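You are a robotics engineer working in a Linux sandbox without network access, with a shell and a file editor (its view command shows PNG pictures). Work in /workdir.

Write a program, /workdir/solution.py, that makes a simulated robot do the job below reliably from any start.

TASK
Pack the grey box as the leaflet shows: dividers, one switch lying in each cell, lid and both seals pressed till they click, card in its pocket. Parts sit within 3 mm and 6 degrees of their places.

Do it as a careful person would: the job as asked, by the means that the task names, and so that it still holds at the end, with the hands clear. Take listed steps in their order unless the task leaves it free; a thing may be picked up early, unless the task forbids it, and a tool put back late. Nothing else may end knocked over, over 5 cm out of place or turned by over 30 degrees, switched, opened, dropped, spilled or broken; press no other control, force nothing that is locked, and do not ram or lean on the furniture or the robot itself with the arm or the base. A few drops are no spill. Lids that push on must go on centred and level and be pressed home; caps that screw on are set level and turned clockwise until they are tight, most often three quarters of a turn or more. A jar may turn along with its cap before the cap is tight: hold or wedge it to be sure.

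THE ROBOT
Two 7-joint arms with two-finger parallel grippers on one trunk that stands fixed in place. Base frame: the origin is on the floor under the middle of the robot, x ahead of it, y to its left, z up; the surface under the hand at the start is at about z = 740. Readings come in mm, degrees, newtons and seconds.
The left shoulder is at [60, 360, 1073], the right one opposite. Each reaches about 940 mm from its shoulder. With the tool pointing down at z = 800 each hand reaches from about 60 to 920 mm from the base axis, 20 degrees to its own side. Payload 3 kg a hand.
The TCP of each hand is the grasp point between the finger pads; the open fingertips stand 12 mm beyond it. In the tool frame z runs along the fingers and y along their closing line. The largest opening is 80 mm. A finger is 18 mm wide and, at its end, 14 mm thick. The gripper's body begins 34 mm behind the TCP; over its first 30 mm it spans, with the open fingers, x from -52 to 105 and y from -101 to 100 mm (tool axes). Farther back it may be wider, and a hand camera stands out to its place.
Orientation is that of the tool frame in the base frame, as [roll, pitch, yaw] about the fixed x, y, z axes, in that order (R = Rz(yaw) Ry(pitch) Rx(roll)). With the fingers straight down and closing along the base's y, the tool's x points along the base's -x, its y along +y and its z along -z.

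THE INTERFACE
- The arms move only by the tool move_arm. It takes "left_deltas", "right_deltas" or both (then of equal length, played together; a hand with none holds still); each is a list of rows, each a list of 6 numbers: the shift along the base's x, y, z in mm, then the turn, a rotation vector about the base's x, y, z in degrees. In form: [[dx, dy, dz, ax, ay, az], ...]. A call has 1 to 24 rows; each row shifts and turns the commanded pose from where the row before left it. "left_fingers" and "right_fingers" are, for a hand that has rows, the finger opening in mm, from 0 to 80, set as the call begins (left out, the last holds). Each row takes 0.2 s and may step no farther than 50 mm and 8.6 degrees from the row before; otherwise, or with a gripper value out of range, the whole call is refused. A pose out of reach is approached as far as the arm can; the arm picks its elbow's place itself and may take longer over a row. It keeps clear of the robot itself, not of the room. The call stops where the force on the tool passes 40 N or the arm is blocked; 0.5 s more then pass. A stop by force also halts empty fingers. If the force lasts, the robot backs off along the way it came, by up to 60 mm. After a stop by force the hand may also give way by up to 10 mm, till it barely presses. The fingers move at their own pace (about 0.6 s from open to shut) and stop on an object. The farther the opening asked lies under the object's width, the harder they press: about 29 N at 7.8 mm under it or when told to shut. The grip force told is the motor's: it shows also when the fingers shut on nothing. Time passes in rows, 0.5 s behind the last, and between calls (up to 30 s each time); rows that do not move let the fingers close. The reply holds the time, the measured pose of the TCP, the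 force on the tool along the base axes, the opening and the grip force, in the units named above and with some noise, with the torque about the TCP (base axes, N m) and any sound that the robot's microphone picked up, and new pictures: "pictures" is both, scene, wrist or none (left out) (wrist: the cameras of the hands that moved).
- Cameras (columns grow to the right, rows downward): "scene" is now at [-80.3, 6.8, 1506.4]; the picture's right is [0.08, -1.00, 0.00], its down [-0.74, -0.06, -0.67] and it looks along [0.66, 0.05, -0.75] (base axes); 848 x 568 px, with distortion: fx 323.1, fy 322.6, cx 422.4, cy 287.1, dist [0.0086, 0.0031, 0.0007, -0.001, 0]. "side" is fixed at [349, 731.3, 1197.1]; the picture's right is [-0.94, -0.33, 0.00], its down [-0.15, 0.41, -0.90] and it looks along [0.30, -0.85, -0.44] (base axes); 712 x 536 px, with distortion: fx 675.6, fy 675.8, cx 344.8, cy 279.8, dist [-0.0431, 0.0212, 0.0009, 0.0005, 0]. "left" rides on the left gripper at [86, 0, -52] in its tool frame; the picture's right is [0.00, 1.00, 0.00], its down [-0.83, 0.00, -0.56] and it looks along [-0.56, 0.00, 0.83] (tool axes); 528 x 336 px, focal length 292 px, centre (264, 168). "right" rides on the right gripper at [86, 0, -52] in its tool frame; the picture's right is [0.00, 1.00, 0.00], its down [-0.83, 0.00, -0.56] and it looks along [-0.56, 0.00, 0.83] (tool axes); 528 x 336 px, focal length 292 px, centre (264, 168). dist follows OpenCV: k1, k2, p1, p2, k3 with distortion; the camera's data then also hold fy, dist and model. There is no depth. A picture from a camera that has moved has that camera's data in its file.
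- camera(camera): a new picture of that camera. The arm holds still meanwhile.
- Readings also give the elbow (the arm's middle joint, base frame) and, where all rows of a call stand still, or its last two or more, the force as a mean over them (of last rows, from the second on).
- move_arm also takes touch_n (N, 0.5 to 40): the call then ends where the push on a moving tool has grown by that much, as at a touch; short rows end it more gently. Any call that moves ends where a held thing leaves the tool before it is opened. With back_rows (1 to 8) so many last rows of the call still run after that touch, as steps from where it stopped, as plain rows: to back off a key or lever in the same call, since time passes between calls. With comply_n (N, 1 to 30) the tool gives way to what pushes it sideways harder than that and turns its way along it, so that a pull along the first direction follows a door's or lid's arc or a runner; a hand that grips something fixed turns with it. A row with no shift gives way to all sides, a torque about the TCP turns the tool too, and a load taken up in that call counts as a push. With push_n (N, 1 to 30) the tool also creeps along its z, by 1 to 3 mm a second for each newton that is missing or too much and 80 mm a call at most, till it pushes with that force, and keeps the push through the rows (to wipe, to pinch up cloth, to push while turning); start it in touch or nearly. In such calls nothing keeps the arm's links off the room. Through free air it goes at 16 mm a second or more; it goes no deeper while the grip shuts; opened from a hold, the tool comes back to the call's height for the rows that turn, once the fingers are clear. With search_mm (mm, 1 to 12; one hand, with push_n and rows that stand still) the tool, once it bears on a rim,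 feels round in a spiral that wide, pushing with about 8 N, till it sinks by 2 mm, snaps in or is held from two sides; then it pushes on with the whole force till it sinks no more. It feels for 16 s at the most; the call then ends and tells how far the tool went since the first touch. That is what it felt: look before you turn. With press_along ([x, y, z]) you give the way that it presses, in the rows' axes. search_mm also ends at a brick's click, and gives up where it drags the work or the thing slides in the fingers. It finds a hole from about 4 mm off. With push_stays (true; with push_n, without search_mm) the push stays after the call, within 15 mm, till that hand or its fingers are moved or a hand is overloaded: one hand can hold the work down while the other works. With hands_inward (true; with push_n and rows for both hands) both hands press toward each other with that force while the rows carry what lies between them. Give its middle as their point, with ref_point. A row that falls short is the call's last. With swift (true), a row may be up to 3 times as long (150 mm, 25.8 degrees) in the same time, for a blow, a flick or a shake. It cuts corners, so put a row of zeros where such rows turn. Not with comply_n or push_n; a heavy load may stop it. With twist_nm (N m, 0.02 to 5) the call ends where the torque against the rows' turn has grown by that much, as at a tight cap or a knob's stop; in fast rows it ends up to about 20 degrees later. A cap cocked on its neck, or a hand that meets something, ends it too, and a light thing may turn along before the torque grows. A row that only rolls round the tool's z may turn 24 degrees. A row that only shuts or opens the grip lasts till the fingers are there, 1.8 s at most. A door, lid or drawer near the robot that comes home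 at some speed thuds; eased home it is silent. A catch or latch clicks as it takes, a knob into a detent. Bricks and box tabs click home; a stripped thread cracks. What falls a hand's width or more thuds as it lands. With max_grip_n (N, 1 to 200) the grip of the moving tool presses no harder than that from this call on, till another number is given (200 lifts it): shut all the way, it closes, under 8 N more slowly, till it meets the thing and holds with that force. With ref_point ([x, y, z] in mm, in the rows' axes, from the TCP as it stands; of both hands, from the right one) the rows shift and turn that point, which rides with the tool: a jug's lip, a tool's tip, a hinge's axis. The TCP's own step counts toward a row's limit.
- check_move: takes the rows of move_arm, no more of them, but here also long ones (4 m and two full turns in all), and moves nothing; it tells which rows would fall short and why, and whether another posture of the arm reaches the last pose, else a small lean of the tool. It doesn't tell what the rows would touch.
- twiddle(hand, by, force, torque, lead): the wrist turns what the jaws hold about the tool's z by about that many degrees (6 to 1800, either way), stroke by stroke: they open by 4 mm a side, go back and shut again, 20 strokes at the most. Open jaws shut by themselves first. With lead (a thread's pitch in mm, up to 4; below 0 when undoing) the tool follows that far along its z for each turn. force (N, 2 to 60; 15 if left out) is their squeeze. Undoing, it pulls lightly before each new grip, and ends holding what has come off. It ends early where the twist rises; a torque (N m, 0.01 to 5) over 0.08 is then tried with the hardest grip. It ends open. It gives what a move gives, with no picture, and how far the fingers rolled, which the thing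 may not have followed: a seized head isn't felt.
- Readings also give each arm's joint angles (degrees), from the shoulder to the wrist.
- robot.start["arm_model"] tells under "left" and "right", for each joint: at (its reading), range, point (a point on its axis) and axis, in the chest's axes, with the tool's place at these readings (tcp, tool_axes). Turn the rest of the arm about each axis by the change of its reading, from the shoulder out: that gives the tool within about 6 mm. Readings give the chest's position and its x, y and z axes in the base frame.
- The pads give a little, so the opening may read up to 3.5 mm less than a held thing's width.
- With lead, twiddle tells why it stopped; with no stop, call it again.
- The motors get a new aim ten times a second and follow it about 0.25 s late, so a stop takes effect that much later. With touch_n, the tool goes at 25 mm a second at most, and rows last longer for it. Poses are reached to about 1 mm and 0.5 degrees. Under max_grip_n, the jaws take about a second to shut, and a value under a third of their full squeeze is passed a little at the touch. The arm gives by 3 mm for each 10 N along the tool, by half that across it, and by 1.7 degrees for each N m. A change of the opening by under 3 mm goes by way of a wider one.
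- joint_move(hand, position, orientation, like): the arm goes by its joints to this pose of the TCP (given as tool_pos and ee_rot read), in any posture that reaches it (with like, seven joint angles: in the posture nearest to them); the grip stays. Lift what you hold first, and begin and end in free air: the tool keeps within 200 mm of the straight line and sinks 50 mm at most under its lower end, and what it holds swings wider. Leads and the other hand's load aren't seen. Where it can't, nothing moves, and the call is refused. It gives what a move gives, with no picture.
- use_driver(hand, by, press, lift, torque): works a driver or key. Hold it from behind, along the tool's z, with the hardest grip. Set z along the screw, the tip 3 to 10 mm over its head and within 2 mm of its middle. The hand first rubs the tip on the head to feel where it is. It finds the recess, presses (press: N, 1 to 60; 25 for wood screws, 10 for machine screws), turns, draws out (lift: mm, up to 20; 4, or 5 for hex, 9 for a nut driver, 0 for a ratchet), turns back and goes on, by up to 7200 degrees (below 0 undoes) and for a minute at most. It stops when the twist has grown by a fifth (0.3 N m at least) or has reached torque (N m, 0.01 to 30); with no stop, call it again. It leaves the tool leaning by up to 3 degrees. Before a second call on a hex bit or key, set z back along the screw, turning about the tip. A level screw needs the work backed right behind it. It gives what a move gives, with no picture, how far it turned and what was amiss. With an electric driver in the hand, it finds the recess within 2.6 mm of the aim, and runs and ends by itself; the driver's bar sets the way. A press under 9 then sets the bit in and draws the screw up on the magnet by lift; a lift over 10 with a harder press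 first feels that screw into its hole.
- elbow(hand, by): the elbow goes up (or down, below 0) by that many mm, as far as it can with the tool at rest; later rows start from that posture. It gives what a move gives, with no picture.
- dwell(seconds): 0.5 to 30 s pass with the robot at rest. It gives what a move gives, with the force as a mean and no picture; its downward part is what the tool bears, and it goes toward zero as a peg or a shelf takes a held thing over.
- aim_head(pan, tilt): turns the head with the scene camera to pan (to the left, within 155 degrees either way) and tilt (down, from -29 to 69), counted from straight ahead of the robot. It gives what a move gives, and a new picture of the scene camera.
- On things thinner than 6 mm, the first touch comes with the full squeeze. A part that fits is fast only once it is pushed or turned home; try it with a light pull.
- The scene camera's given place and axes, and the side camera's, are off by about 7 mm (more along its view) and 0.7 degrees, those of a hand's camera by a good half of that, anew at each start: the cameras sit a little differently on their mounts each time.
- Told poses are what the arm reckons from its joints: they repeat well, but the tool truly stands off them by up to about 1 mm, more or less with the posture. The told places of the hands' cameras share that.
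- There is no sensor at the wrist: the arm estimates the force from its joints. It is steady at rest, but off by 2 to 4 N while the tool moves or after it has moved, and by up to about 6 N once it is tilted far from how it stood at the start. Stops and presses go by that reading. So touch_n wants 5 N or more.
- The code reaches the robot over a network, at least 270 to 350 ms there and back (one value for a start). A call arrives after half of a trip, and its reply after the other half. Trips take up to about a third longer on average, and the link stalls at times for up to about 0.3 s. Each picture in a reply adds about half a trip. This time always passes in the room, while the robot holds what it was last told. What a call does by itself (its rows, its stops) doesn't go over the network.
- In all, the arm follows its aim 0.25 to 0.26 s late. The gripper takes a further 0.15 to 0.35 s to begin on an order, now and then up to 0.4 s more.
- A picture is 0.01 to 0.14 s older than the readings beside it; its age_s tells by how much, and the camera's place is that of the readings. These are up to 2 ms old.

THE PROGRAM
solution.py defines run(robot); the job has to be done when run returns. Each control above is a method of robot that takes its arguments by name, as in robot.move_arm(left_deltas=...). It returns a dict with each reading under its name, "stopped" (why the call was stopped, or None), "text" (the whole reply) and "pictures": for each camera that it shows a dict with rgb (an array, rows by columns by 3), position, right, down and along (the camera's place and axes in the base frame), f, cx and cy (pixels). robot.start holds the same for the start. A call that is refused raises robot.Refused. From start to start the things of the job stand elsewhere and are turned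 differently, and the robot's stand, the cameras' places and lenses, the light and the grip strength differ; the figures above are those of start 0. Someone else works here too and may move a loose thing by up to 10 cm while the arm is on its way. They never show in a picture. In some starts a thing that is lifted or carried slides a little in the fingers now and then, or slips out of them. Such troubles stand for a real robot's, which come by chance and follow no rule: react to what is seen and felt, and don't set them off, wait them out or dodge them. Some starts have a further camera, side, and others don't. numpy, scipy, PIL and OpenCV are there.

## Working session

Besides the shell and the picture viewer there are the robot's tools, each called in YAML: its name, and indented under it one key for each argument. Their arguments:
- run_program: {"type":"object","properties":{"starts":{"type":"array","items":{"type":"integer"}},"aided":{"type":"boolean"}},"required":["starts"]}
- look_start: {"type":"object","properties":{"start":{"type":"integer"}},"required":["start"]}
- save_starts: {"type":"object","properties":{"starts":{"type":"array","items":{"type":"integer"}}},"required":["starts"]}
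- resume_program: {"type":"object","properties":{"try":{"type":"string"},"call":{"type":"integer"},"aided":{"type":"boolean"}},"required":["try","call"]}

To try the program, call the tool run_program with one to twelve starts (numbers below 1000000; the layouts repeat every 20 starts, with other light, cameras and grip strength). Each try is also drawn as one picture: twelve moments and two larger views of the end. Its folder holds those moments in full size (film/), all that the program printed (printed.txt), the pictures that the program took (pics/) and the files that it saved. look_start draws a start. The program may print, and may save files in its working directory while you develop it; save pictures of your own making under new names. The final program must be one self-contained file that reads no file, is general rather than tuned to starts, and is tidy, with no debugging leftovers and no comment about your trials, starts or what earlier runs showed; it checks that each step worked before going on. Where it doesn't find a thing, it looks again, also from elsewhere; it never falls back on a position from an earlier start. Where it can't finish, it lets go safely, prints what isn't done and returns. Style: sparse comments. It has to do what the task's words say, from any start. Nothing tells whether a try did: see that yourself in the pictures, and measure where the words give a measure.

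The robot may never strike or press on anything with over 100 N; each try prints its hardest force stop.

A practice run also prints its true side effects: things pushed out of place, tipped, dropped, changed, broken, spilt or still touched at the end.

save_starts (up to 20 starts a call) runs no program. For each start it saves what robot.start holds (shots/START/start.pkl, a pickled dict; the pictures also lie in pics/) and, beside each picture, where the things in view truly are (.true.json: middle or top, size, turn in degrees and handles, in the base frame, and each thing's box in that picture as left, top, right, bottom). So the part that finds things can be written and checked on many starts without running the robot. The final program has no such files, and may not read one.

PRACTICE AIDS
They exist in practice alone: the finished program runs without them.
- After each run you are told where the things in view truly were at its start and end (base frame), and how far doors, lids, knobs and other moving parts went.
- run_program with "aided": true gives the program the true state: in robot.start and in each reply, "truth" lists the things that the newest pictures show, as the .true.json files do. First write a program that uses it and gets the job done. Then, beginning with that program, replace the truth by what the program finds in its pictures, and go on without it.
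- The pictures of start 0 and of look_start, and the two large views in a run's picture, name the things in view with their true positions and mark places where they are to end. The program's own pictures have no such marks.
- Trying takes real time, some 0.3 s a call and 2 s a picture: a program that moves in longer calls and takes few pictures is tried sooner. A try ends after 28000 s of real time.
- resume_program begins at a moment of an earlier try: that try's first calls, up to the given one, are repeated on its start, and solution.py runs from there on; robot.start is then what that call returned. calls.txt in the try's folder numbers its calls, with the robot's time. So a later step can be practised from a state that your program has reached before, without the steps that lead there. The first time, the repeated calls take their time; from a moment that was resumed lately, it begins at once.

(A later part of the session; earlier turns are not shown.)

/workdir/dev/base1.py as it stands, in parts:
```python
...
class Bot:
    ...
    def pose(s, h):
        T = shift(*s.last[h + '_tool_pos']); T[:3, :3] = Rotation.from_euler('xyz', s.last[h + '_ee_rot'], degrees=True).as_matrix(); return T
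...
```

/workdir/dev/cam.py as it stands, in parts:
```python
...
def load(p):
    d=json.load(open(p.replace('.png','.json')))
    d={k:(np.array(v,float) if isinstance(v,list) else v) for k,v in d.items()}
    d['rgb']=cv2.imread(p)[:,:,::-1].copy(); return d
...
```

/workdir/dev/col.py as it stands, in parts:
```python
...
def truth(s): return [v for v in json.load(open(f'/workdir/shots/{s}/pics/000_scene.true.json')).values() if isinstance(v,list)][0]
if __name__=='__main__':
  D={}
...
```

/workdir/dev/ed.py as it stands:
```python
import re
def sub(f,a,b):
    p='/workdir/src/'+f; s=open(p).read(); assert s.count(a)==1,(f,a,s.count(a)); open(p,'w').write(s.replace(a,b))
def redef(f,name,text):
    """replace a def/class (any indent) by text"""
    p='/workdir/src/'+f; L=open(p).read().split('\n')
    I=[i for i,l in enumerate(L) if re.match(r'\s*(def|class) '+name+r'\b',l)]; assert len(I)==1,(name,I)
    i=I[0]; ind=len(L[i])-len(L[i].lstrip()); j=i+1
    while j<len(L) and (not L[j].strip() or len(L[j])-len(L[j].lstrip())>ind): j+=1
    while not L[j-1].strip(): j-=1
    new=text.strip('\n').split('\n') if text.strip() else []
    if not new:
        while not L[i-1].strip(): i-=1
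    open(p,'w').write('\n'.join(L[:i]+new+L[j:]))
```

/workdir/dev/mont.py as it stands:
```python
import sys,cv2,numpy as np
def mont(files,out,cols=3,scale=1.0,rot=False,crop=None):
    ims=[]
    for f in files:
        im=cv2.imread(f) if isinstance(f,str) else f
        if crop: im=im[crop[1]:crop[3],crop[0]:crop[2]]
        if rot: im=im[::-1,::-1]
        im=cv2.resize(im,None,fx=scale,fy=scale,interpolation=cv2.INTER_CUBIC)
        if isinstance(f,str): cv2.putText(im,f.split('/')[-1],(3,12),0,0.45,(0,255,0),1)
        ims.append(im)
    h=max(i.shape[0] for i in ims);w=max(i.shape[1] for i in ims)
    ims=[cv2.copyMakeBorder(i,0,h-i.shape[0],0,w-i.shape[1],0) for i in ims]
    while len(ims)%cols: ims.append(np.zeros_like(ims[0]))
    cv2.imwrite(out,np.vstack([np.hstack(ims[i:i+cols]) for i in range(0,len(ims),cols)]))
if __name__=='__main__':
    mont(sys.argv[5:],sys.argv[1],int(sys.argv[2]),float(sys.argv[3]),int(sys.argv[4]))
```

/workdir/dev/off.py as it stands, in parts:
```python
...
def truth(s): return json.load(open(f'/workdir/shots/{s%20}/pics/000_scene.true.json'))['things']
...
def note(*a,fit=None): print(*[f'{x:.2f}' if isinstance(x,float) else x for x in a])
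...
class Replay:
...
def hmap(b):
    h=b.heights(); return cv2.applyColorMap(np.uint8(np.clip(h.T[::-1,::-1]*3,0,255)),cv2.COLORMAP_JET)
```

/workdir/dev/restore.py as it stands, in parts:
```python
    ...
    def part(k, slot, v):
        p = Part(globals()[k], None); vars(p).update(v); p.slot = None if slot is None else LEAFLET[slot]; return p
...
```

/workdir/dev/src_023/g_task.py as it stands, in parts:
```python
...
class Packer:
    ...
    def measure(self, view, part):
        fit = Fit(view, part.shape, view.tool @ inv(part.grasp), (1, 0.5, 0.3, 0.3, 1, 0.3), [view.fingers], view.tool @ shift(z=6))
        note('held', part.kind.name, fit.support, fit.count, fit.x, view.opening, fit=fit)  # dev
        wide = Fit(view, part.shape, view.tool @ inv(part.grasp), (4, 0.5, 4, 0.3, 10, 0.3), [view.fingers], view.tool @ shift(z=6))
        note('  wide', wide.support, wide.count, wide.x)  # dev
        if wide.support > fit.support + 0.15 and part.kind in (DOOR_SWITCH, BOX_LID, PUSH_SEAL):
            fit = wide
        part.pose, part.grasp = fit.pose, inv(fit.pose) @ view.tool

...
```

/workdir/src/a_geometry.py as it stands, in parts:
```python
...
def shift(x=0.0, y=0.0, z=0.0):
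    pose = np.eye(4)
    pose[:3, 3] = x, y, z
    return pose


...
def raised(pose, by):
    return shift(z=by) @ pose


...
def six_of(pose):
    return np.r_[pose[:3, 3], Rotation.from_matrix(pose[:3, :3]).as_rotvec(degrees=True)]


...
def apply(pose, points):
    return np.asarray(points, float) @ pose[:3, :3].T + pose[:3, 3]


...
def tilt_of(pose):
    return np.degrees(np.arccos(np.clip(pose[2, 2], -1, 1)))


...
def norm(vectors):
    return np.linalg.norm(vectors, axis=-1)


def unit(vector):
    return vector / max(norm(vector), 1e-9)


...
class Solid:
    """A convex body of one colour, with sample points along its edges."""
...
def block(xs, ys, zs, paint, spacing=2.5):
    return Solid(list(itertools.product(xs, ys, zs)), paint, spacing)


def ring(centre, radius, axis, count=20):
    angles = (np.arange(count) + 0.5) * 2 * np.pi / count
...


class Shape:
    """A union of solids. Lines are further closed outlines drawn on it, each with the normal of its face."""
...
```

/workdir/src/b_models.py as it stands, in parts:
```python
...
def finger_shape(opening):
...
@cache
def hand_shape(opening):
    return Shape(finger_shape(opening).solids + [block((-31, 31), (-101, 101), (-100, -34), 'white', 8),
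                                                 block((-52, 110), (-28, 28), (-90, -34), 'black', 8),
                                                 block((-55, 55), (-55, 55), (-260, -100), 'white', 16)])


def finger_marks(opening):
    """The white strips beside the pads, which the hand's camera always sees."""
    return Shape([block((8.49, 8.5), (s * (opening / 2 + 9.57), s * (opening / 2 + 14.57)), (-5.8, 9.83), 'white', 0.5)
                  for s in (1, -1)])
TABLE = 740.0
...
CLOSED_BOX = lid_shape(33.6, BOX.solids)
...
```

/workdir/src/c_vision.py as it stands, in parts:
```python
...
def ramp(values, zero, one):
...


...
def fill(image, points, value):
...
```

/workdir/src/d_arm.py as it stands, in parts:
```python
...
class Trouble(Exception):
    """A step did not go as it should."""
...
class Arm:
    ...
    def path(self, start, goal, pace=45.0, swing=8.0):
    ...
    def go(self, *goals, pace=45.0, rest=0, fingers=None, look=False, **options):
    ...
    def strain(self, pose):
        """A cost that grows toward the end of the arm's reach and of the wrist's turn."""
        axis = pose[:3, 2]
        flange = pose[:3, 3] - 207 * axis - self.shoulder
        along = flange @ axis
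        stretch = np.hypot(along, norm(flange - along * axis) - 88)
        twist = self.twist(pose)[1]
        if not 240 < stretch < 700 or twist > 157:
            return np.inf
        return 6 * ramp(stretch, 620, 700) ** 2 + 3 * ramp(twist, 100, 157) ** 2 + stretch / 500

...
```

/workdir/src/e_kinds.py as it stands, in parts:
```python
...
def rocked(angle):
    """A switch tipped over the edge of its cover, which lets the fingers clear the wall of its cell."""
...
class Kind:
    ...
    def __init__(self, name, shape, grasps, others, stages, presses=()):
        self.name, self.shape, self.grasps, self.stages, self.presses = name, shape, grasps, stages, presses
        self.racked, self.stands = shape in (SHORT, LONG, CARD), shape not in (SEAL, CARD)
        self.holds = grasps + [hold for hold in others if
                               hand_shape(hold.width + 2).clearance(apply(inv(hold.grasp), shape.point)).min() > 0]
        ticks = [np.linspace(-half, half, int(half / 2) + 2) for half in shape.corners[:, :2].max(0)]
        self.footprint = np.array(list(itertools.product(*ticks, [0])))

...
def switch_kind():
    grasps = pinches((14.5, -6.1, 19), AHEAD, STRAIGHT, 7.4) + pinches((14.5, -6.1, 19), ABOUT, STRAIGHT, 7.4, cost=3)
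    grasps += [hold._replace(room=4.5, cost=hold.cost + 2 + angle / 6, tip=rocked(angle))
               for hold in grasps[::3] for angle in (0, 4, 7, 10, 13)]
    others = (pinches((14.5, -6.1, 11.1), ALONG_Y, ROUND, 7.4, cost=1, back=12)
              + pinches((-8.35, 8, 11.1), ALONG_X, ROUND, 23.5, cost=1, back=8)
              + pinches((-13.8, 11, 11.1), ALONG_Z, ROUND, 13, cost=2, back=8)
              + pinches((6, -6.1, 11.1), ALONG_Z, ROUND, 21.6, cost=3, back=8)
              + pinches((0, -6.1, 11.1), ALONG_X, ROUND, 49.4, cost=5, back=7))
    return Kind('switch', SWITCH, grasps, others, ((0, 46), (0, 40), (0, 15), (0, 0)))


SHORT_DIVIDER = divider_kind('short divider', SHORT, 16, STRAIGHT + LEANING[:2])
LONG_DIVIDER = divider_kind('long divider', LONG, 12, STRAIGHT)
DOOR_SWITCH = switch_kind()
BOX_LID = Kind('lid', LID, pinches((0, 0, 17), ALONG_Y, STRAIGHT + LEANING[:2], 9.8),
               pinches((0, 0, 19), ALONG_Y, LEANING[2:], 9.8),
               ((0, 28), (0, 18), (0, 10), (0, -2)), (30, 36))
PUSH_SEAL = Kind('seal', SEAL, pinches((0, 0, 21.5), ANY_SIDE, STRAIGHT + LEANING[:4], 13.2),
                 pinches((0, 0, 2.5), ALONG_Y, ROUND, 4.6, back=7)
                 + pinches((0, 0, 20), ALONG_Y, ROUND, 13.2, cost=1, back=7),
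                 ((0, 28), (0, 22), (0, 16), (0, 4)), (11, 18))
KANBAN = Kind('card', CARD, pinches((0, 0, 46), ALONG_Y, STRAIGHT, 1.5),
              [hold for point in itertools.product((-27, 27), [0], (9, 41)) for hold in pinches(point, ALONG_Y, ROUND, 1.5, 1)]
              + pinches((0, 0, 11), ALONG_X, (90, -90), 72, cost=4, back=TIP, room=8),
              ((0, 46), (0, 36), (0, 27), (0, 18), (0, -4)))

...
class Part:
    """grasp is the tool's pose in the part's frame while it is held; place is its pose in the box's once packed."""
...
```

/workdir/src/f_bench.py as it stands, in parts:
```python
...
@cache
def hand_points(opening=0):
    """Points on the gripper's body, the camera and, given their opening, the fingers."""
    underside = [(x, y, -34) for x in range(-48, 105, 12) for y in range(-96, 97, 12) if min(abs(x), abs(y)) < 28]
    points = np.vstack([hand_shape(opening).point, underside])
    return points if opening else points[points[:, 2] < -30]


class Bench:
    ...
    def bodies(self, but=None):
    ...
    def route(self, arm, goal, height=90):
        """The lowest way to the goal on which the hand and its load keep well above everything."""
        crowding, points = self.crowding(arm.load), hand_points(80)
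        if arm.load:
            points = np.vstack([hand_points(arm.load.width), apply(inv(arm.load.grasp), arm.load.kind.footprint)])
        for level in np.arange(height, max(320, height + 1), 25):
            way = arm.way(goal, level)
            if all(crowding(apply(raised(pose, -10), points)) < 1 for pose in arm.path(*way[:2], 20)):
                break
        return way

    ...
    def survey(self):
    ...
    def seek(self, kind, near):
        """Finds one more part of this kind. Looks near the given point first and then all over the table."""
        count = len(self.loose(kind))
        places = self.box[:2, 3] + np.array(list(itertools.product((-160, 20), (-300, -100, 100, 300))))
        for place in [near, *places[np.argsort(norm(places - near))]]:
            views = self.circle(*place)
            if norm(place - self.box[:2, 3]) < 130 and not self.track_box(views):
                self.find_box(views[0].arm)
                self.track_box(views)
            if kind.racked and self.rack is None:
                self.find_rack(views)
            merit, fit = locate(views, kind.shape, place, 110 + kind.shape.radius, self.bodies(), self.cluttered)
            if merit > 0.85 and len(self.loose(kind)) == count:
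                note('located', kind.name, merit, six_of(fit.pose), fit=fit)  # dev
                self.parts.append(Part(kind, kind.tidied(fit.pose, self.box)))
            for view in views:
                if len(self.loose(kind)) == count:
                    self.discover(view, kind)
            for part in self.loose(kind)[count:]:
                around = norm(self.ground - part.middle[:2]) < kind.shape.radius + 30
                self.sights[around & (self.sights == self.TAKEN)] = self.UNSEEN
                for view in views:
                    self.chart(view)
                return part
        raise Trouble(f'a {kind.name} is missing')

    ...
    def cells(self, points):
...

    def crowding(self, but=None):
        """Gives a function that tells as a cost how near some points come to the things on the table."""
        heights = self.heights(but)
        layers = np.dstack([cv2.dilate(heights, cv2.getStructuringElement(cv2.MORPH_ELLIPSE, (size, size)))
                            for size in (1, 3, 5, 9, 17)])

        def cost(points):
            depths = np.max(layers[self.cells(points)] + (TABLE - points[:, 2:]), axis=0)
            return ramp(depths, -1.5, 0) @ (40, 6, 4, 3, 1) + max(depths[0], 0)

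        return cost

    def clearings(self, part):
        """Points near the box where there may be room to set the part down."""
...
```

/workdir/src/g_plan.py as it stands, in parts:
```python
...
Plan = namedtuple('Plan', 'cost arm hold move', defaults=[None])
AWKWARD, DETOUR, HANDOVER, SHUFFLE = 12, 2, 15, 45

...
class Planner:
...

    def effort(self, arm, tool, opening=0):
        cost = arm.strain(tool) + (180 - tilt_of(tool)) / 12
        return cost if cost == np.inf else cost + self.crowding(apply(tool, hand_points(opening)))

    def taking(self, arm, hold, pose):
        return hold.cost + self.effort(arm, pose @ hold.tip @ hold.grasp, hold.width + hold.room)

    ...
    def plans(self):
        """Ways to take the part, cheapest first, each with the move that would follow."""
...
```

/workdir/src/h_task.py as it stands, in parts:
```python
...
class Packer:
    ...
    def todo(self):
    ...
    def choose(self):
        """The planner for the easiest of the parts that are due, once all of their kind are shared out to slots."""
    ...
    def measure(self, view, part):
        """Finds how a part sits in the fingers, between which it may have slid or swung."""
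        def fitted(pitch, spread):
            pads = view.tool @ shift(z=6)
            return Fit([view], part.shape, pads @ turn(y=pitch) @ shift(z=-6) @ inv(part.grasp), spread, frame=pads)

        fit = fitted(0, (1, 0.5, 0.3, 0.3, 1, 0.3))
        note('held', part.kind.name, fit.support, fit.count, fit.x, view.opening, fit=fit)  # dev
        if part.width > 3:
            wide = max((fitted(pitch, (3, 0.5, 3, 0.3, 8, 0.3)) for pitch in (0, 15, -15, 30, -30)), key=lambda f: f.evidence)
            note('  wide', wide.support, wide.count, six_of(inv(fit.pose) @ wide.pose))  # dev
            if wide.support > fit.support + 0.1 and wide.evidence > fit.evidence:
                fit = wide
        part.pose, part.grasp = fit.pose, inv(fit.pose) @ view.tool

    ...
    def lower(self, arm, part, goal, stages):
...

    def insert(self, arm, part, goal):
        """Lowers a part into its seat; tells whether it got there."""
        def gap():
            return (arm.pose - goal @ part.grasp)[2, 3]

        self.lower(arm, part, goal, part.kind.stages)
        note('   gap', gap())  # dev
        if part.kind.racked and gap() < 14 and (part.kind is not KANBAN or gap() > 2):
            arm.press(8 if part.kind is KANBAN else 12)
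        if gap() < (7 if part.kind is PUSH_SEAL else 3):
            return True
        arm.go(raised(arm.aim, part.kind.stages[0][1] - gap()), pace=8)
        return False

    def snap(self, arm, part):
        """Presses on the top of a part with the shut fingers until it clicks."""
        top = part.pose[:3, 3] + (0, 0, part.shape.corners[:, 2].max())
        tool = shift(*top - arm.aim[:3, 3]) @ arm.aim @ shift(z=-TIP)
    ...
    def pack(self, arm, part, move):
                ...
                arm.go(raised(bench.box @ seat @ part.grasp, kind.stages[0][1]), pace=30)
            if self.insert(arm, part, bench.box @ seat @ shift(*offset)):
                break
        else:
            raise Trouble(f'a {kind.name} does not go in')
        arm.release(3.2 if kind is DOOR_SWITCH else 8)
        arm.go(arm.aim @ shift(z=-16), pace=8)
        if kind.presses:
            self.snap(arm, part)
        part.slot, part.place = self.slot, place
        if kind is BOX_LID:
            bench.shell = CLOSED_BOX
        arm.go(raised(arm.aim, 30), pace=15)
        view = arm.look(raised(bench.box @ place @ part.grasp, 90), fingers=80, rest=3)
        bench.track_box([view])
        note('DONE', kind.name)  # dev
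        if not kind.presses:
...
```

```bash
cd /workdir/dev && python3 - <<'EOF'
from ed import *
redef('b_models.py','hand_shape','''
def hand_shape(opening):
    """The fingers, the gripper's body, the camera on its stalk and the wrist."""
    body = [(i * x, j * y, z) for x, y, z in ((21, 93, -34), (23, 102, -42), (26, 104, -100)) for i in (1, -1) for j in (1, -1)]
    wrist = np.vstack([ring((0, 0, z), radius, 2, 12) for z, radius in ((-45, 54), (-260, 66))])
    return Shape(finger_shape(opening).solids + [Solid(body, 'white', 8), Solid(wrist, 'white', 13),
                                                 block((72, 113), (-18, 18), (-90, -48), 'black', 8),
                                                 block((20, 72), (-18, 18), (-115, -60), 'black', 8)])
''')
sub('f_bench.py',"underside = [(x, y, -34) for x in range(-48, 105, 12) for y in range(-96, 97, 12) if min(abs(x), abs(y)) < 28]","underside = list(itertools.product((-7, 7), range(-84, 85, 12), [-34]))")
sub('d_arm.py',"if not 240 < stretch < 700 or","if not 240 < stretch < 716 or")
sub('d_arm.py',"6 * ramp(stretch, 620, 700) ** 2","7 * ramp(stretch, 630, 716) ** 2")
redef('d_arm.py','press','''
    def press(self, force, seconds=1.0):
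        """Pushes down and takes off the sideways force that this raises. Gives the tool's height.

        Beyond the 30 N that can be asked for, the arm's give of 0.3 mm a newton makes up the rest.
        """
        if force <= 30:
            self.go(rest=int(5 * seconds), push_n=force, press_along=[0, 0, -1])
        deeper = np.clip(0.25 * (force - norm(self.force)), 0, 1) if force > 30 else 0
        if force > 12:
            self.go(shift(*0.13 * self.force[:2], -deeper) @ self.aim, rest=3)
        note('   press', force, self.pose[:3, 3], self.force, self.clicked)  # dev
        return self.pose[2, 3]
''')
sub('e_kinds.py',"((0, 28), (0, 18), (0, 10), (0, -2)), (30, 36))","((0, 28), (0, 18), (0, 10), (0, 4)), (16, 22, 26, 30, 33, 36))")
sub('e_kinds.py',"((0, 28), (0, 22), (0, 16), (0, 4)), (11, 18))","((0, 28), (0, 22), (0, 16), (0, 4)), (10, 14, 18))")
sub('e_kinds.py',"(0, 18), (0, -4)))","(0, 18), (0, 0)))")
sub('e_kinds.py','''    grasps += [hold._replace(room=4.5, cost=hold.cost + 2 + angle / 6, tip=rocked(angle))
               for hold in grasps[::3] for angle in (0, 4, 7, 10, 13)]''','''    grasps += [hold._replace(room=room, cost=hold.cost + 2 + abs(angle) / 6, tip=rocked(angle)) for hold in grasps
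               for angle, room in ((0, 4.5), (4, 4.5), (7, 4.5), (10, 5), (13, 6), (-6, 7), (-12, 8))]''')
redef('h_task.py','insert','''
    def insert(self, arm, part, goal):
        """Lowers a part into its seat; tells whether it got there."""
        def gap():
            return (arm.pose - goal @ part.grasp)[2, 3]

        self.lower(arm, part, goal, part.kind.stages)
        note('   gap', gap())  # dev
        if part.kind in (SHORT_DIVIDER, LONG_DIVIDER) and gap() < 14:
            arm.press(12)
        if part.kind in (BOX_LID, KANBAN) and 2 < gap() < 14:
            arm.press(7)
        if gap() < (7 if part.kind is PUSH_SEAL else 3):
            return True
        arm.go(raised(arm.aim, part.kind.stages[0][1] - gap()), pace=8)
        return False
''')
redef('h_task.py','snap','''
    def snap(self, arm, part, goal):
        """Presses on a part with the shut fingers until it clicks. The lid's catch also clicks if it springs back."""
        top = goal[:3, 3] + (0, 0, part.shape.corners[:, 2].max())
        tool = shift(*top - arm.aim[:3, 3]) @ arm.aim @ shift(z=-12)
        arm.go(raised(tool, 10), fingers=0, rest=3)
        arm.clicked = False
        level = arm.press(7, 2)
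        for force in part.kind.presses:
            sunk = level - arm.press(force)
            home = arm.clicked and (sunk > 0.7 or part.kind is PUSH_SEAL)
            if home:
                break
        arm.press(4)
        arm.go(raised(arm.aim, 35), pace=15)
        if not home:
            raise Trouble(f'a {part.kind.name} did not click')
''')
sub('h_task.py',"self.snap(arm, part)","self.snap(arm, part, bench.box @ place)")
sub('h_task.py','''            wide = max((fitted(pitch, (3, 0.5, 3, 0.3, 8, 0.3)) for pitch in (0, 15, -15, 30, -30)), key=lambda f: f.evidence)''','''            spread = (0.5 if part.kind is PUSH_SEAL else 2, 0.5, 3, 0.3, 8, 0.3)
            wide = max((fitted(pitch, spread) for pitch in (0, 15, -15, 30, -30)), key=lambda f: f.evidence)''')
sub('h_task.py',"wide.support > fit.support + 0.1 and","wide.support > fit.support + 0.15 and")
sub('g_plan.py',"AWKWARD, DETOUR, HANDOVER, SHUFFLE = 12, 2, 15, 45","AWKWARD, DETOUR, HANDOVER, SHUFFLE = 12, 2, 15, 45")
redef('g_plan.py','effort','''
    def effort(self, arm, tool, opening=0):
        cost = arm.strain(tool) + (180 - tilt_of(tool)) / 12
        crowding = self.crowding(apply(tool, hand_points(opening))) if cost < np.inf else 0
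        return cost + crowding if crowding < TOUCHING + 3 else np.inf
''')
sub('f_bench.py','''@cache
def hand_points''','''MARGINS = {0: 40, 1: 6, 2: 4, 4: 3, 8: 1}
TOUCHING = sum(MARGINS.values())


@cache
def hand_points''')
redef('f_bench.py','crowding','''
    def crowding(self, but=None):
        """Gives a function that adds up a cost for each of the margins round things that some points break."""
        heights = self.heights(but)
        layers = np.dstack([cv2.dilate(heights, cv2.getStructuringElement(cv2.MORPH_ELLIPSE, (2 * margin + 1,) * 2))
                            for margin in MARGINS])

        def cost(points):
            depths = np.max(layers[self.cells(points)] + (TABLE - points[:, 2:]), axis=0)
            return ramp(depths, -1.5, 0) @ list(MARGINS.values()) + max(depths[0], 0)

        return cost
''')
EOF
cat > surveys.py <<'EOF'
# cache survey states of all layouts -> /tmp/sv/N.pkl
from off import *
import os
RUNS={0:'022_start0',**{i:f'023_start{i}' for i in range(1,9)},**{i:f'026_start{i}' for i in (9,13,15,16)},**{i:f'030_start{i}' for i in (10,11,12,14,17,18,19)}}
def surveyed(s,fresh=False):
    import off
    f=f'/tmp/sv/{s}.pkl'; os.makedirs('/tmp/sv',exist_ok=True); P=Packer(Replay(RUNS[s])); b=P.bench
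    kinds=[SHORT_DIVIDER,LONG_DIVIDER,DOOR_SWITCH,BOX_LID,PUSH_SEAL,KANBAN]
    if fresh or not os.path.exists(f):
        n=off.note; off.note=lambda *a,**k:None; b.survey(); off.note=n
        pickle.dump((b.box,b.rack,b.sights,[(kinds.index(p.kind),p.pose) for p in b.parts],[(a.mount,a.table) for a in P.arms]),open(f,'wb'))
    b.box,b.rack,b.sights,parts,arms=pickle.load(open(f,'rb')); b.parts=[Part(kinds[k],p) for k,p in parts]
    for a,t in zip(P.arms,arms): a.mount,a.table=t
    return P
def simulate(P):
    b=P.bench; out=[]
    for _ in range(30):
        if not P.todo(): break
        pl=P.choose(); q=next(pl.plans(),None); p=pl.part
        if q is None: out.append(f'STUCK {p.kind.name} {six_of(p.pose)[[0,1,5]]}'); break
        out.append(f'{p.kind.name[:2]}{q.arm.side[0].upper()}{"*" if q.move.how!="pack" else ""}{q.cost:.0f}')
        if q.move.how=='pack':
            p.slot,p.place=pl.slot,q.move.goal
            if p.kind is BOX_LID: b.shell=CLOSED_BOX
        else: p.pose=q.move.goal
    return ' '.join(out)
if __name__=='__main__':
    for s in map(int,sys.argv[1:]): print(s,simulate(surveyed(s)),flush=True)
EOF
(python3 surveys.py 0 1 2 3 4 5 6 7 8 9 > /tmp/a.txt 2>&1 &) ; python3 surveys.py 10 11 12 13 14 15 16 17 18 19; sleep 20; cat /tmp/a.txt
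```

```text
10 shR2 shR3 loR2 swL2 swL2 swL*8 swL2 swL2 swL2 swL2 liL2 seR1 STUCK seal [299.93 -80.67  -0.04]
11 shL2 shR3 loR2 swL2 swL2 swL4 swL2 swL2 swL2 liL2 seR2 seL2 caR2
12 shR2 shR3 loR2 swL2 swL2 swL5 swL2 swL2 swR5 liL2 seR2 seR2 caR2
13 shL2 shL3 loL2 swL3 swL11 swL15 swL2 swL4 swL9 liL2 seR3 seL4 caR2
14 shR2 shR3 loR2 swL2 swL*8 swL2 swL*6 swL*7 swL2 swL2 swL2 swL3 liL1 seR2 seL2 caR1
15 shR2 shR3 loR2 swL2 swL2 STUCK switch [886.2  221.66 -24.51]
16 shR2 shR3 loR2 swL6 swL8 swR12 swL2 swL3 swL11 liR2 seR2 seR5 caR2
17 shR2 shR3 loR2 swL7 swR8 swL9 swL5 swL5 swL8 liR2 seL2 seR2 caR2
18 shR1 shL3 loR1 swL2 swL2 swR5 swL3 swL3 swL4 liR2 seR1 seR2 caL2
19 shR2 shR3 loR2 swR4 swR6 swL*19 swR5 swR4 swR7 swL12 liR2 seR2 STUCK seal [ 639.1  -335.03    0.28]
0 shR2 shR3 loR2 swL3 swR5 swL11 swL3 swL4 swL7 liR2 seL2 seR3 caR2
1 shR2 shR3 loR2 swL2 swL13 swL*10 swR5 swL2 swL2 swL5 liR2 seR2 seR2 caR2
2 shR2 shR3 loR2 swL2 swL2 swR9 swL2 swL3 swL8 liR2 seR2 seR2 caR1
3 shR2 shR3 loR2 swL2 swL3 swL*22 swR*14 swR5 swL3 swL3 swL12 liL2 seR2 seR2 caR2
4 shR1 shR2 loR1 swL2 swL2 swR5 swL2 swL5 swL8 liR2 seR2 seR2 caL2
5 shL2 shR3 loL2 swL2 swL*8 swL2 swL*10 swR15 swL2 swL2 swL3 liL2 seR2 seR6 caR2
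6 shR2 shR3 loR2 swL2 swL9 swL*15 swL4 swL2 swL5 swL5 liL2 seR2 seR2 caR2
7 shR2 shR3 loR2 swL2 swL5 swL*13 swR5 swL2 swL2 swL3 liL2 seR3 seR3 caR1
8 shR2 shR3 loR2 swL2 swL2 swL7 swL2 swL3 swR9 liL2 seR2 seR2 caR1
9 shR3 shR3 loR2 swL6 swL18 swR18 swL3 swL4 swL11 liR3 seR2 seR12 caR2
```

```bash
cd /workdir/dev && python3 - <<'EOF'
from surveys import *
ims=[]
for s in (10,19,15,9):
    b=surveyed(s).bench; x=int(b.box[0,3]); im=hmap(b)[max(0,1100-x-380):1100-x+340,120:1120]; ims.append(cv2.resize(im,None,fx=.7,fy=.7))
    print(s,[(t['centre'],t['yaw'],t['size']) for t in truth(s) if t['name']=='leaflet'][:3])
mont(ims,'/workdir/pics/a.png',2)
EOF
```

```text
10 []
19 []
15 []
9 []
```

View /workdir/pics/a.png

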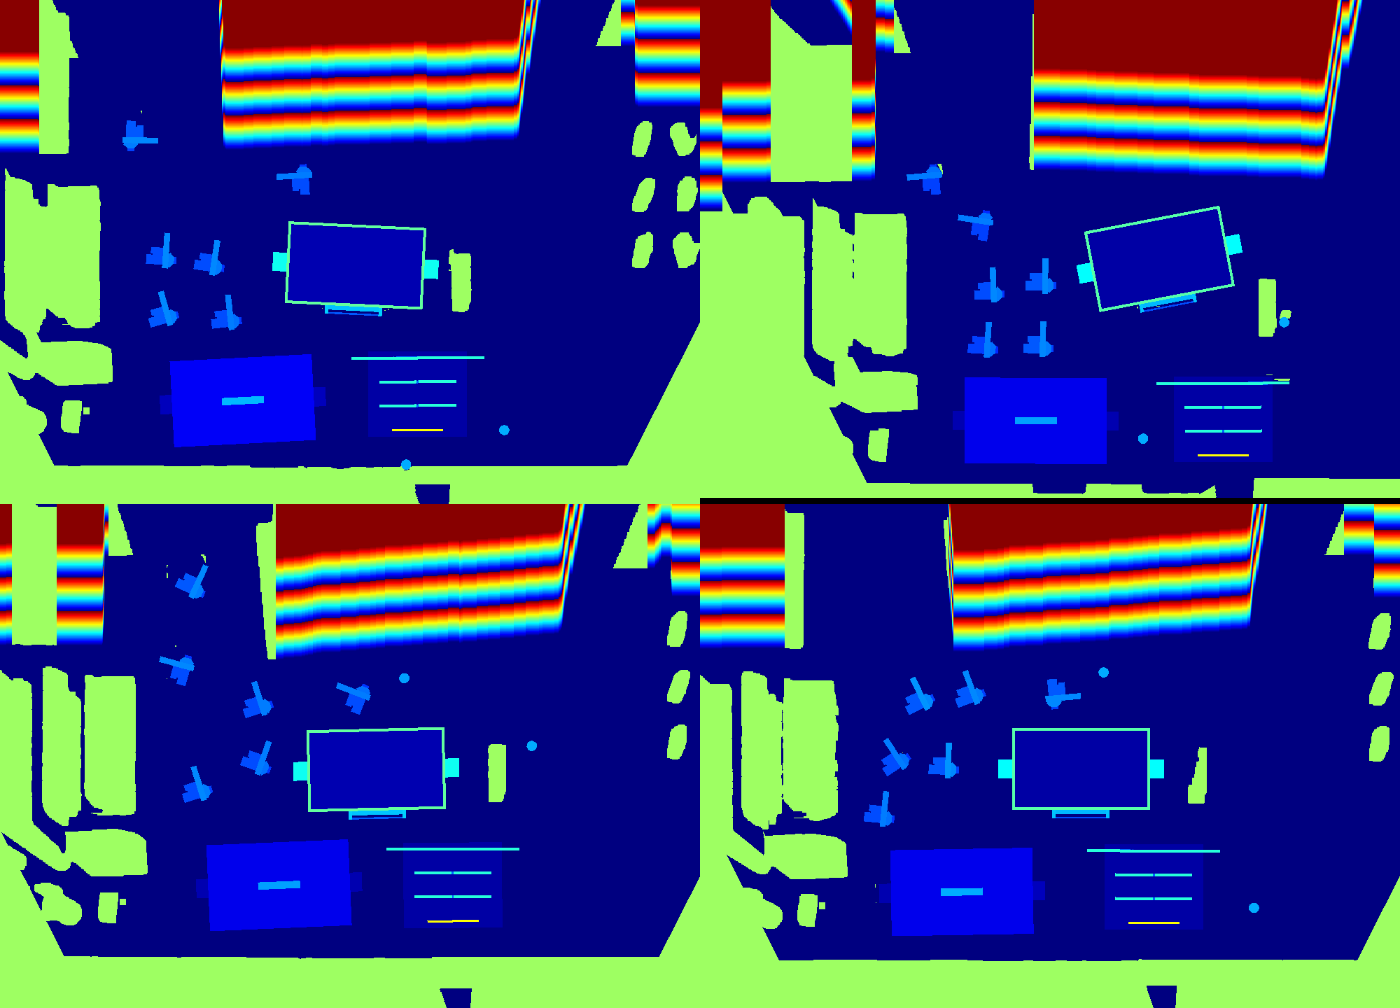

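```bash
cd /workdir/dev && python3 - <<'EOF'
from off import *
def ray(n,u,v):
    c=json.load(open(f'/workdir/runs/004_start14/pics/{n}_right.json')); k=c
    d=np.array(k['right'])*(u-k['cx'])+np.array(k['down'])*(v-k['cy'])+np.array(k['along'])*k['f']; return np.array(k['position']),unit(d)
for a,b in (((252/1.3,385/1.3),((908-686)/1.3,356/1.3)),((259/1.3,423/1.3),((926-686)/1.3,411/1.3))):
    (p,d),(q,e)=ray('055',*a),ray('059',*b); t=np.linalg.lstsq(np.c_[d,-e],q-p,rcond=None)[0]; print(p+t[0]*d,q+t[1]*e)
print(sorted({t['centre'][2] for s in range(20) for t in truth(s) if 'seal' in t['name']}))
print(sorted({(t['name'],round(t['foot_top_z'][1]-740)) for s in range(20) for t in truth(s)}))
EOF
```

```text
[ 481.35 -155.73  763.29] [ 481.46 -155.95  763.55]
[ 560.69 -163.99  746.32] [ 560.55 -163.79  745.96]
[752.0]Traceback (most recent call last):
  File "<stdin>", line 8, in <module>
KeyError: 'foot_top_z'
```

```bash
cd /workdir/dev && python3 - <<'EOF'
from ed import *
redef('f_bench.py','cluttered','''
    def patches(self, *sights):
        """Where the table looks so, leaving out specks."""
        return cv2.morphologyEx(np.uint8(np.isin(self.sights, sights)), cv2.MORPH_OPEN, np.ones((13, 13))) > 0

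    def cluttered(self, points):
        return self.patches(self.TAKEN)[self.cells(points)]

    def surroundings(self, clutter):
        """The heights of all that is not known or free: a sloping leaflet at the back, clutter, and a kerb in front."""
        free = self.patches(self.FREE)
        if not free.any():
            return np.zeros_like(self.sights)
        x, middle = self.ground[..., 0], abs(self.ground[:, 0, 1] - self.box[1, 3]) < 150
        edge, foot = np.median(x[0, free[middle].argmax(1)]), np.max(x * free, axis=1)
        foot = np.maximum(foot, np.median(foot[middle]) - 50)[:, None]
        things = np.where(x < edge + 10, 3, clutter) * (self.patches(self.UNSEEN, self.TAKEN) & (x < foot - 2))
        return np.uint8(np.maximum(np.clip(1.75 * (x - foot), 0, 255), things))
''')
redef('f_bench.py','heights','''
    def heights(self, but=None, clutter=45):
        heights = self.surroundings(clutter)
        solids = [apply(pose, solid.corners) for shape, pose in self.bodies(but) for solid in shape.solids]
        for corners in sorted(solids, key=lambda c: c[:, 2].max()):
            fill(heights, corners[:, :2] - self.CORNER, corners[:, 2].max() - TABLE)
        return heights
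''')
redef('f_bench.py','crowding','''
    def crowding(self, but=None):
        """Gives a function that adds up a cost for each of the margins round things that some points break.

        Clutter of unknown height is kept away from, but counts as touched only low down.
        """
        likely, sure = self.heights(but), self.heights(but, clutter=10)
        layers = np.dstack([cv2.dilate(likely, cv2.getStructuringElement(cv2.MORPH_ELLIPSE, (2 * margin + 1,) * 2))
                            if margin else sure for margin in MARGINS])

        def cost(points):
            depths = np.max(layers[self.cells(points)] + (TABLE - points[:, 2:]), axis=0)
            return ramp(depths, -1.5, 0) @ list(MARGINS.values()) + max(depths[0], 0)

        return cost
''')
EOF
sed -i 's/h.T\[::-1,::-1\]\*3,/h.T[::-1,::-1]*3.,/' off.py
(python3 surveys.py 0 1 2 3 4 5 6 7 8 9 > /tmp/a.txt 2>&1 &) ; time python3 surveys.py 10 11 12 13 14 15 16 17 18 19; sleep 10; cat /tmp/a.txt; python3 - <<'EOF'
from off import *
print(sorted({(t['name'],round(t['foot_top_z'][1]-740)) for s in range(20) for t in truth(s) if 'foot_top_z' in t and t['foot_top_z'][1]>783}))
EOF
```

```text
10 shR2 shR3 loR2 swL2 swL2 swL*8 swL2 swL2 swL2 swL2 liL2 seR2 seR2 caR2
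11 shL2 shR3 loL2 swL2 swL2 swL4 swL2 swL2 swL2 liL2 seR2 seL2 caR2
12 shR2 shR3 loR2 swL2 swL2 swL5 swL2 swL2 swR5 liL2 seR2 seR2 caR2
13 shL2 shL3 loL2 swL3 swL10 swL15 swL2 swL4 swL9 liL2 seR3 seL4 caR2
14 shR2 shR3 loR2 swL2 swL*8 swL2 swL*6 swL*7 swL2 swL2 swL2 swL3 liL1 seR2 seL2 caR1
15 shR2 shR3 loR2 swL2 swL3 STUCK switch [886.2  221.66 -24.51]
16 shR2 shR3 loR2 swL6 swL8 swR12 swL2 swL3 swL11 liR2 seR2 seR5 caR2
17 shR2 shR3 loR2 swL3 swR8 swL9 swL4 swL5 swL5 liR2 seL2 seR2 caR2
18 shR1 shL3 loR1 swL2 swL2 swR5 swL3 swL3 swL4 liR2 seR1 seR2 caL2
19 shR2 shR3 loR2 swR4 swR6 swL*19 swR5 swR4 swR7 swL12 liR2 seR2 seR10 caR2
0 shR2 shR3 loR2 swL4 swR5 swL5 swL3 swL4 swL6 liR2 seL2 seR3 caR2
1 shR2 shR3 loR2 swL2 swL4 swL*10 swR5 swL2 swL3 swL5 liR2 seR2 seR2 caR2
2 shR2 shR3 loR2 swL2 swL2 swR9 swL2 swL2 swL3 liR2 seR2 seR2 caR1
3 shR2 shR3 loR2 swL2 swL3 swR5 swL2 swL2 swL4 liL2 seR2 seR2 caR2
4 shR1 shR2 loR1 swL2 swL4 swR5 swL2 swL2 swL5 liR2 seR2 seR2 caL2
5 shL2 shR3 loL2 swL2 swL*8 swL2 swL*10 swR15 swL2 swL2 swL3 liL2 seR2 seR6 caR2
6 shR2 shR3 loR2 swL2 swL4 swL9 swL5 swL5 swL8 liL2 seR2 seR2 caR2
7 shR2 shR3 loR2 swL2 swL3 swR5 swL2 swL3 swL5 liL2 seR2 seR3 caR1
8 shR2 shR3 loR2 swL2 swL2 swL7 swL2 swL3 swR9 liL2 seR2 seR2 caR1
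9 shR3 shR3 loR2 swL6 swL18 swR18 swL3 swL4 swL11 liR3 seR2 seR12 caR2
[('leaflet', 265), ('long cream post', 95), ('pink kanban card', 53)]
real	0m56.612s
user	0m56.176s
sys	0m0.338s
```

```bash
cd /workdir && wc -l src/* && cat build.sh
```

```text
  174 src/a_geometry.py
   91 src/b_models.py
  329 src/c_vision.py
  127 src/d_arm.py
  117 src/e_kinds.py
  258 src/f_bench.py
  124 src/g_plan.py
  276 src/h_task.py
 1496 total
#!/bin/bash
# usage: build.sh [extra files...]   (no args: final, without dev lines and logger)
cd /workdir
if [ $# = 0 ]; then cat src/*.py | grep -v '# dev$' > solution.py; else cat src/*.py "$@" > solution.py; fi
python3 -c "import ast;ast.parse(open('solution.py').read())"; wc -l solution.py
```

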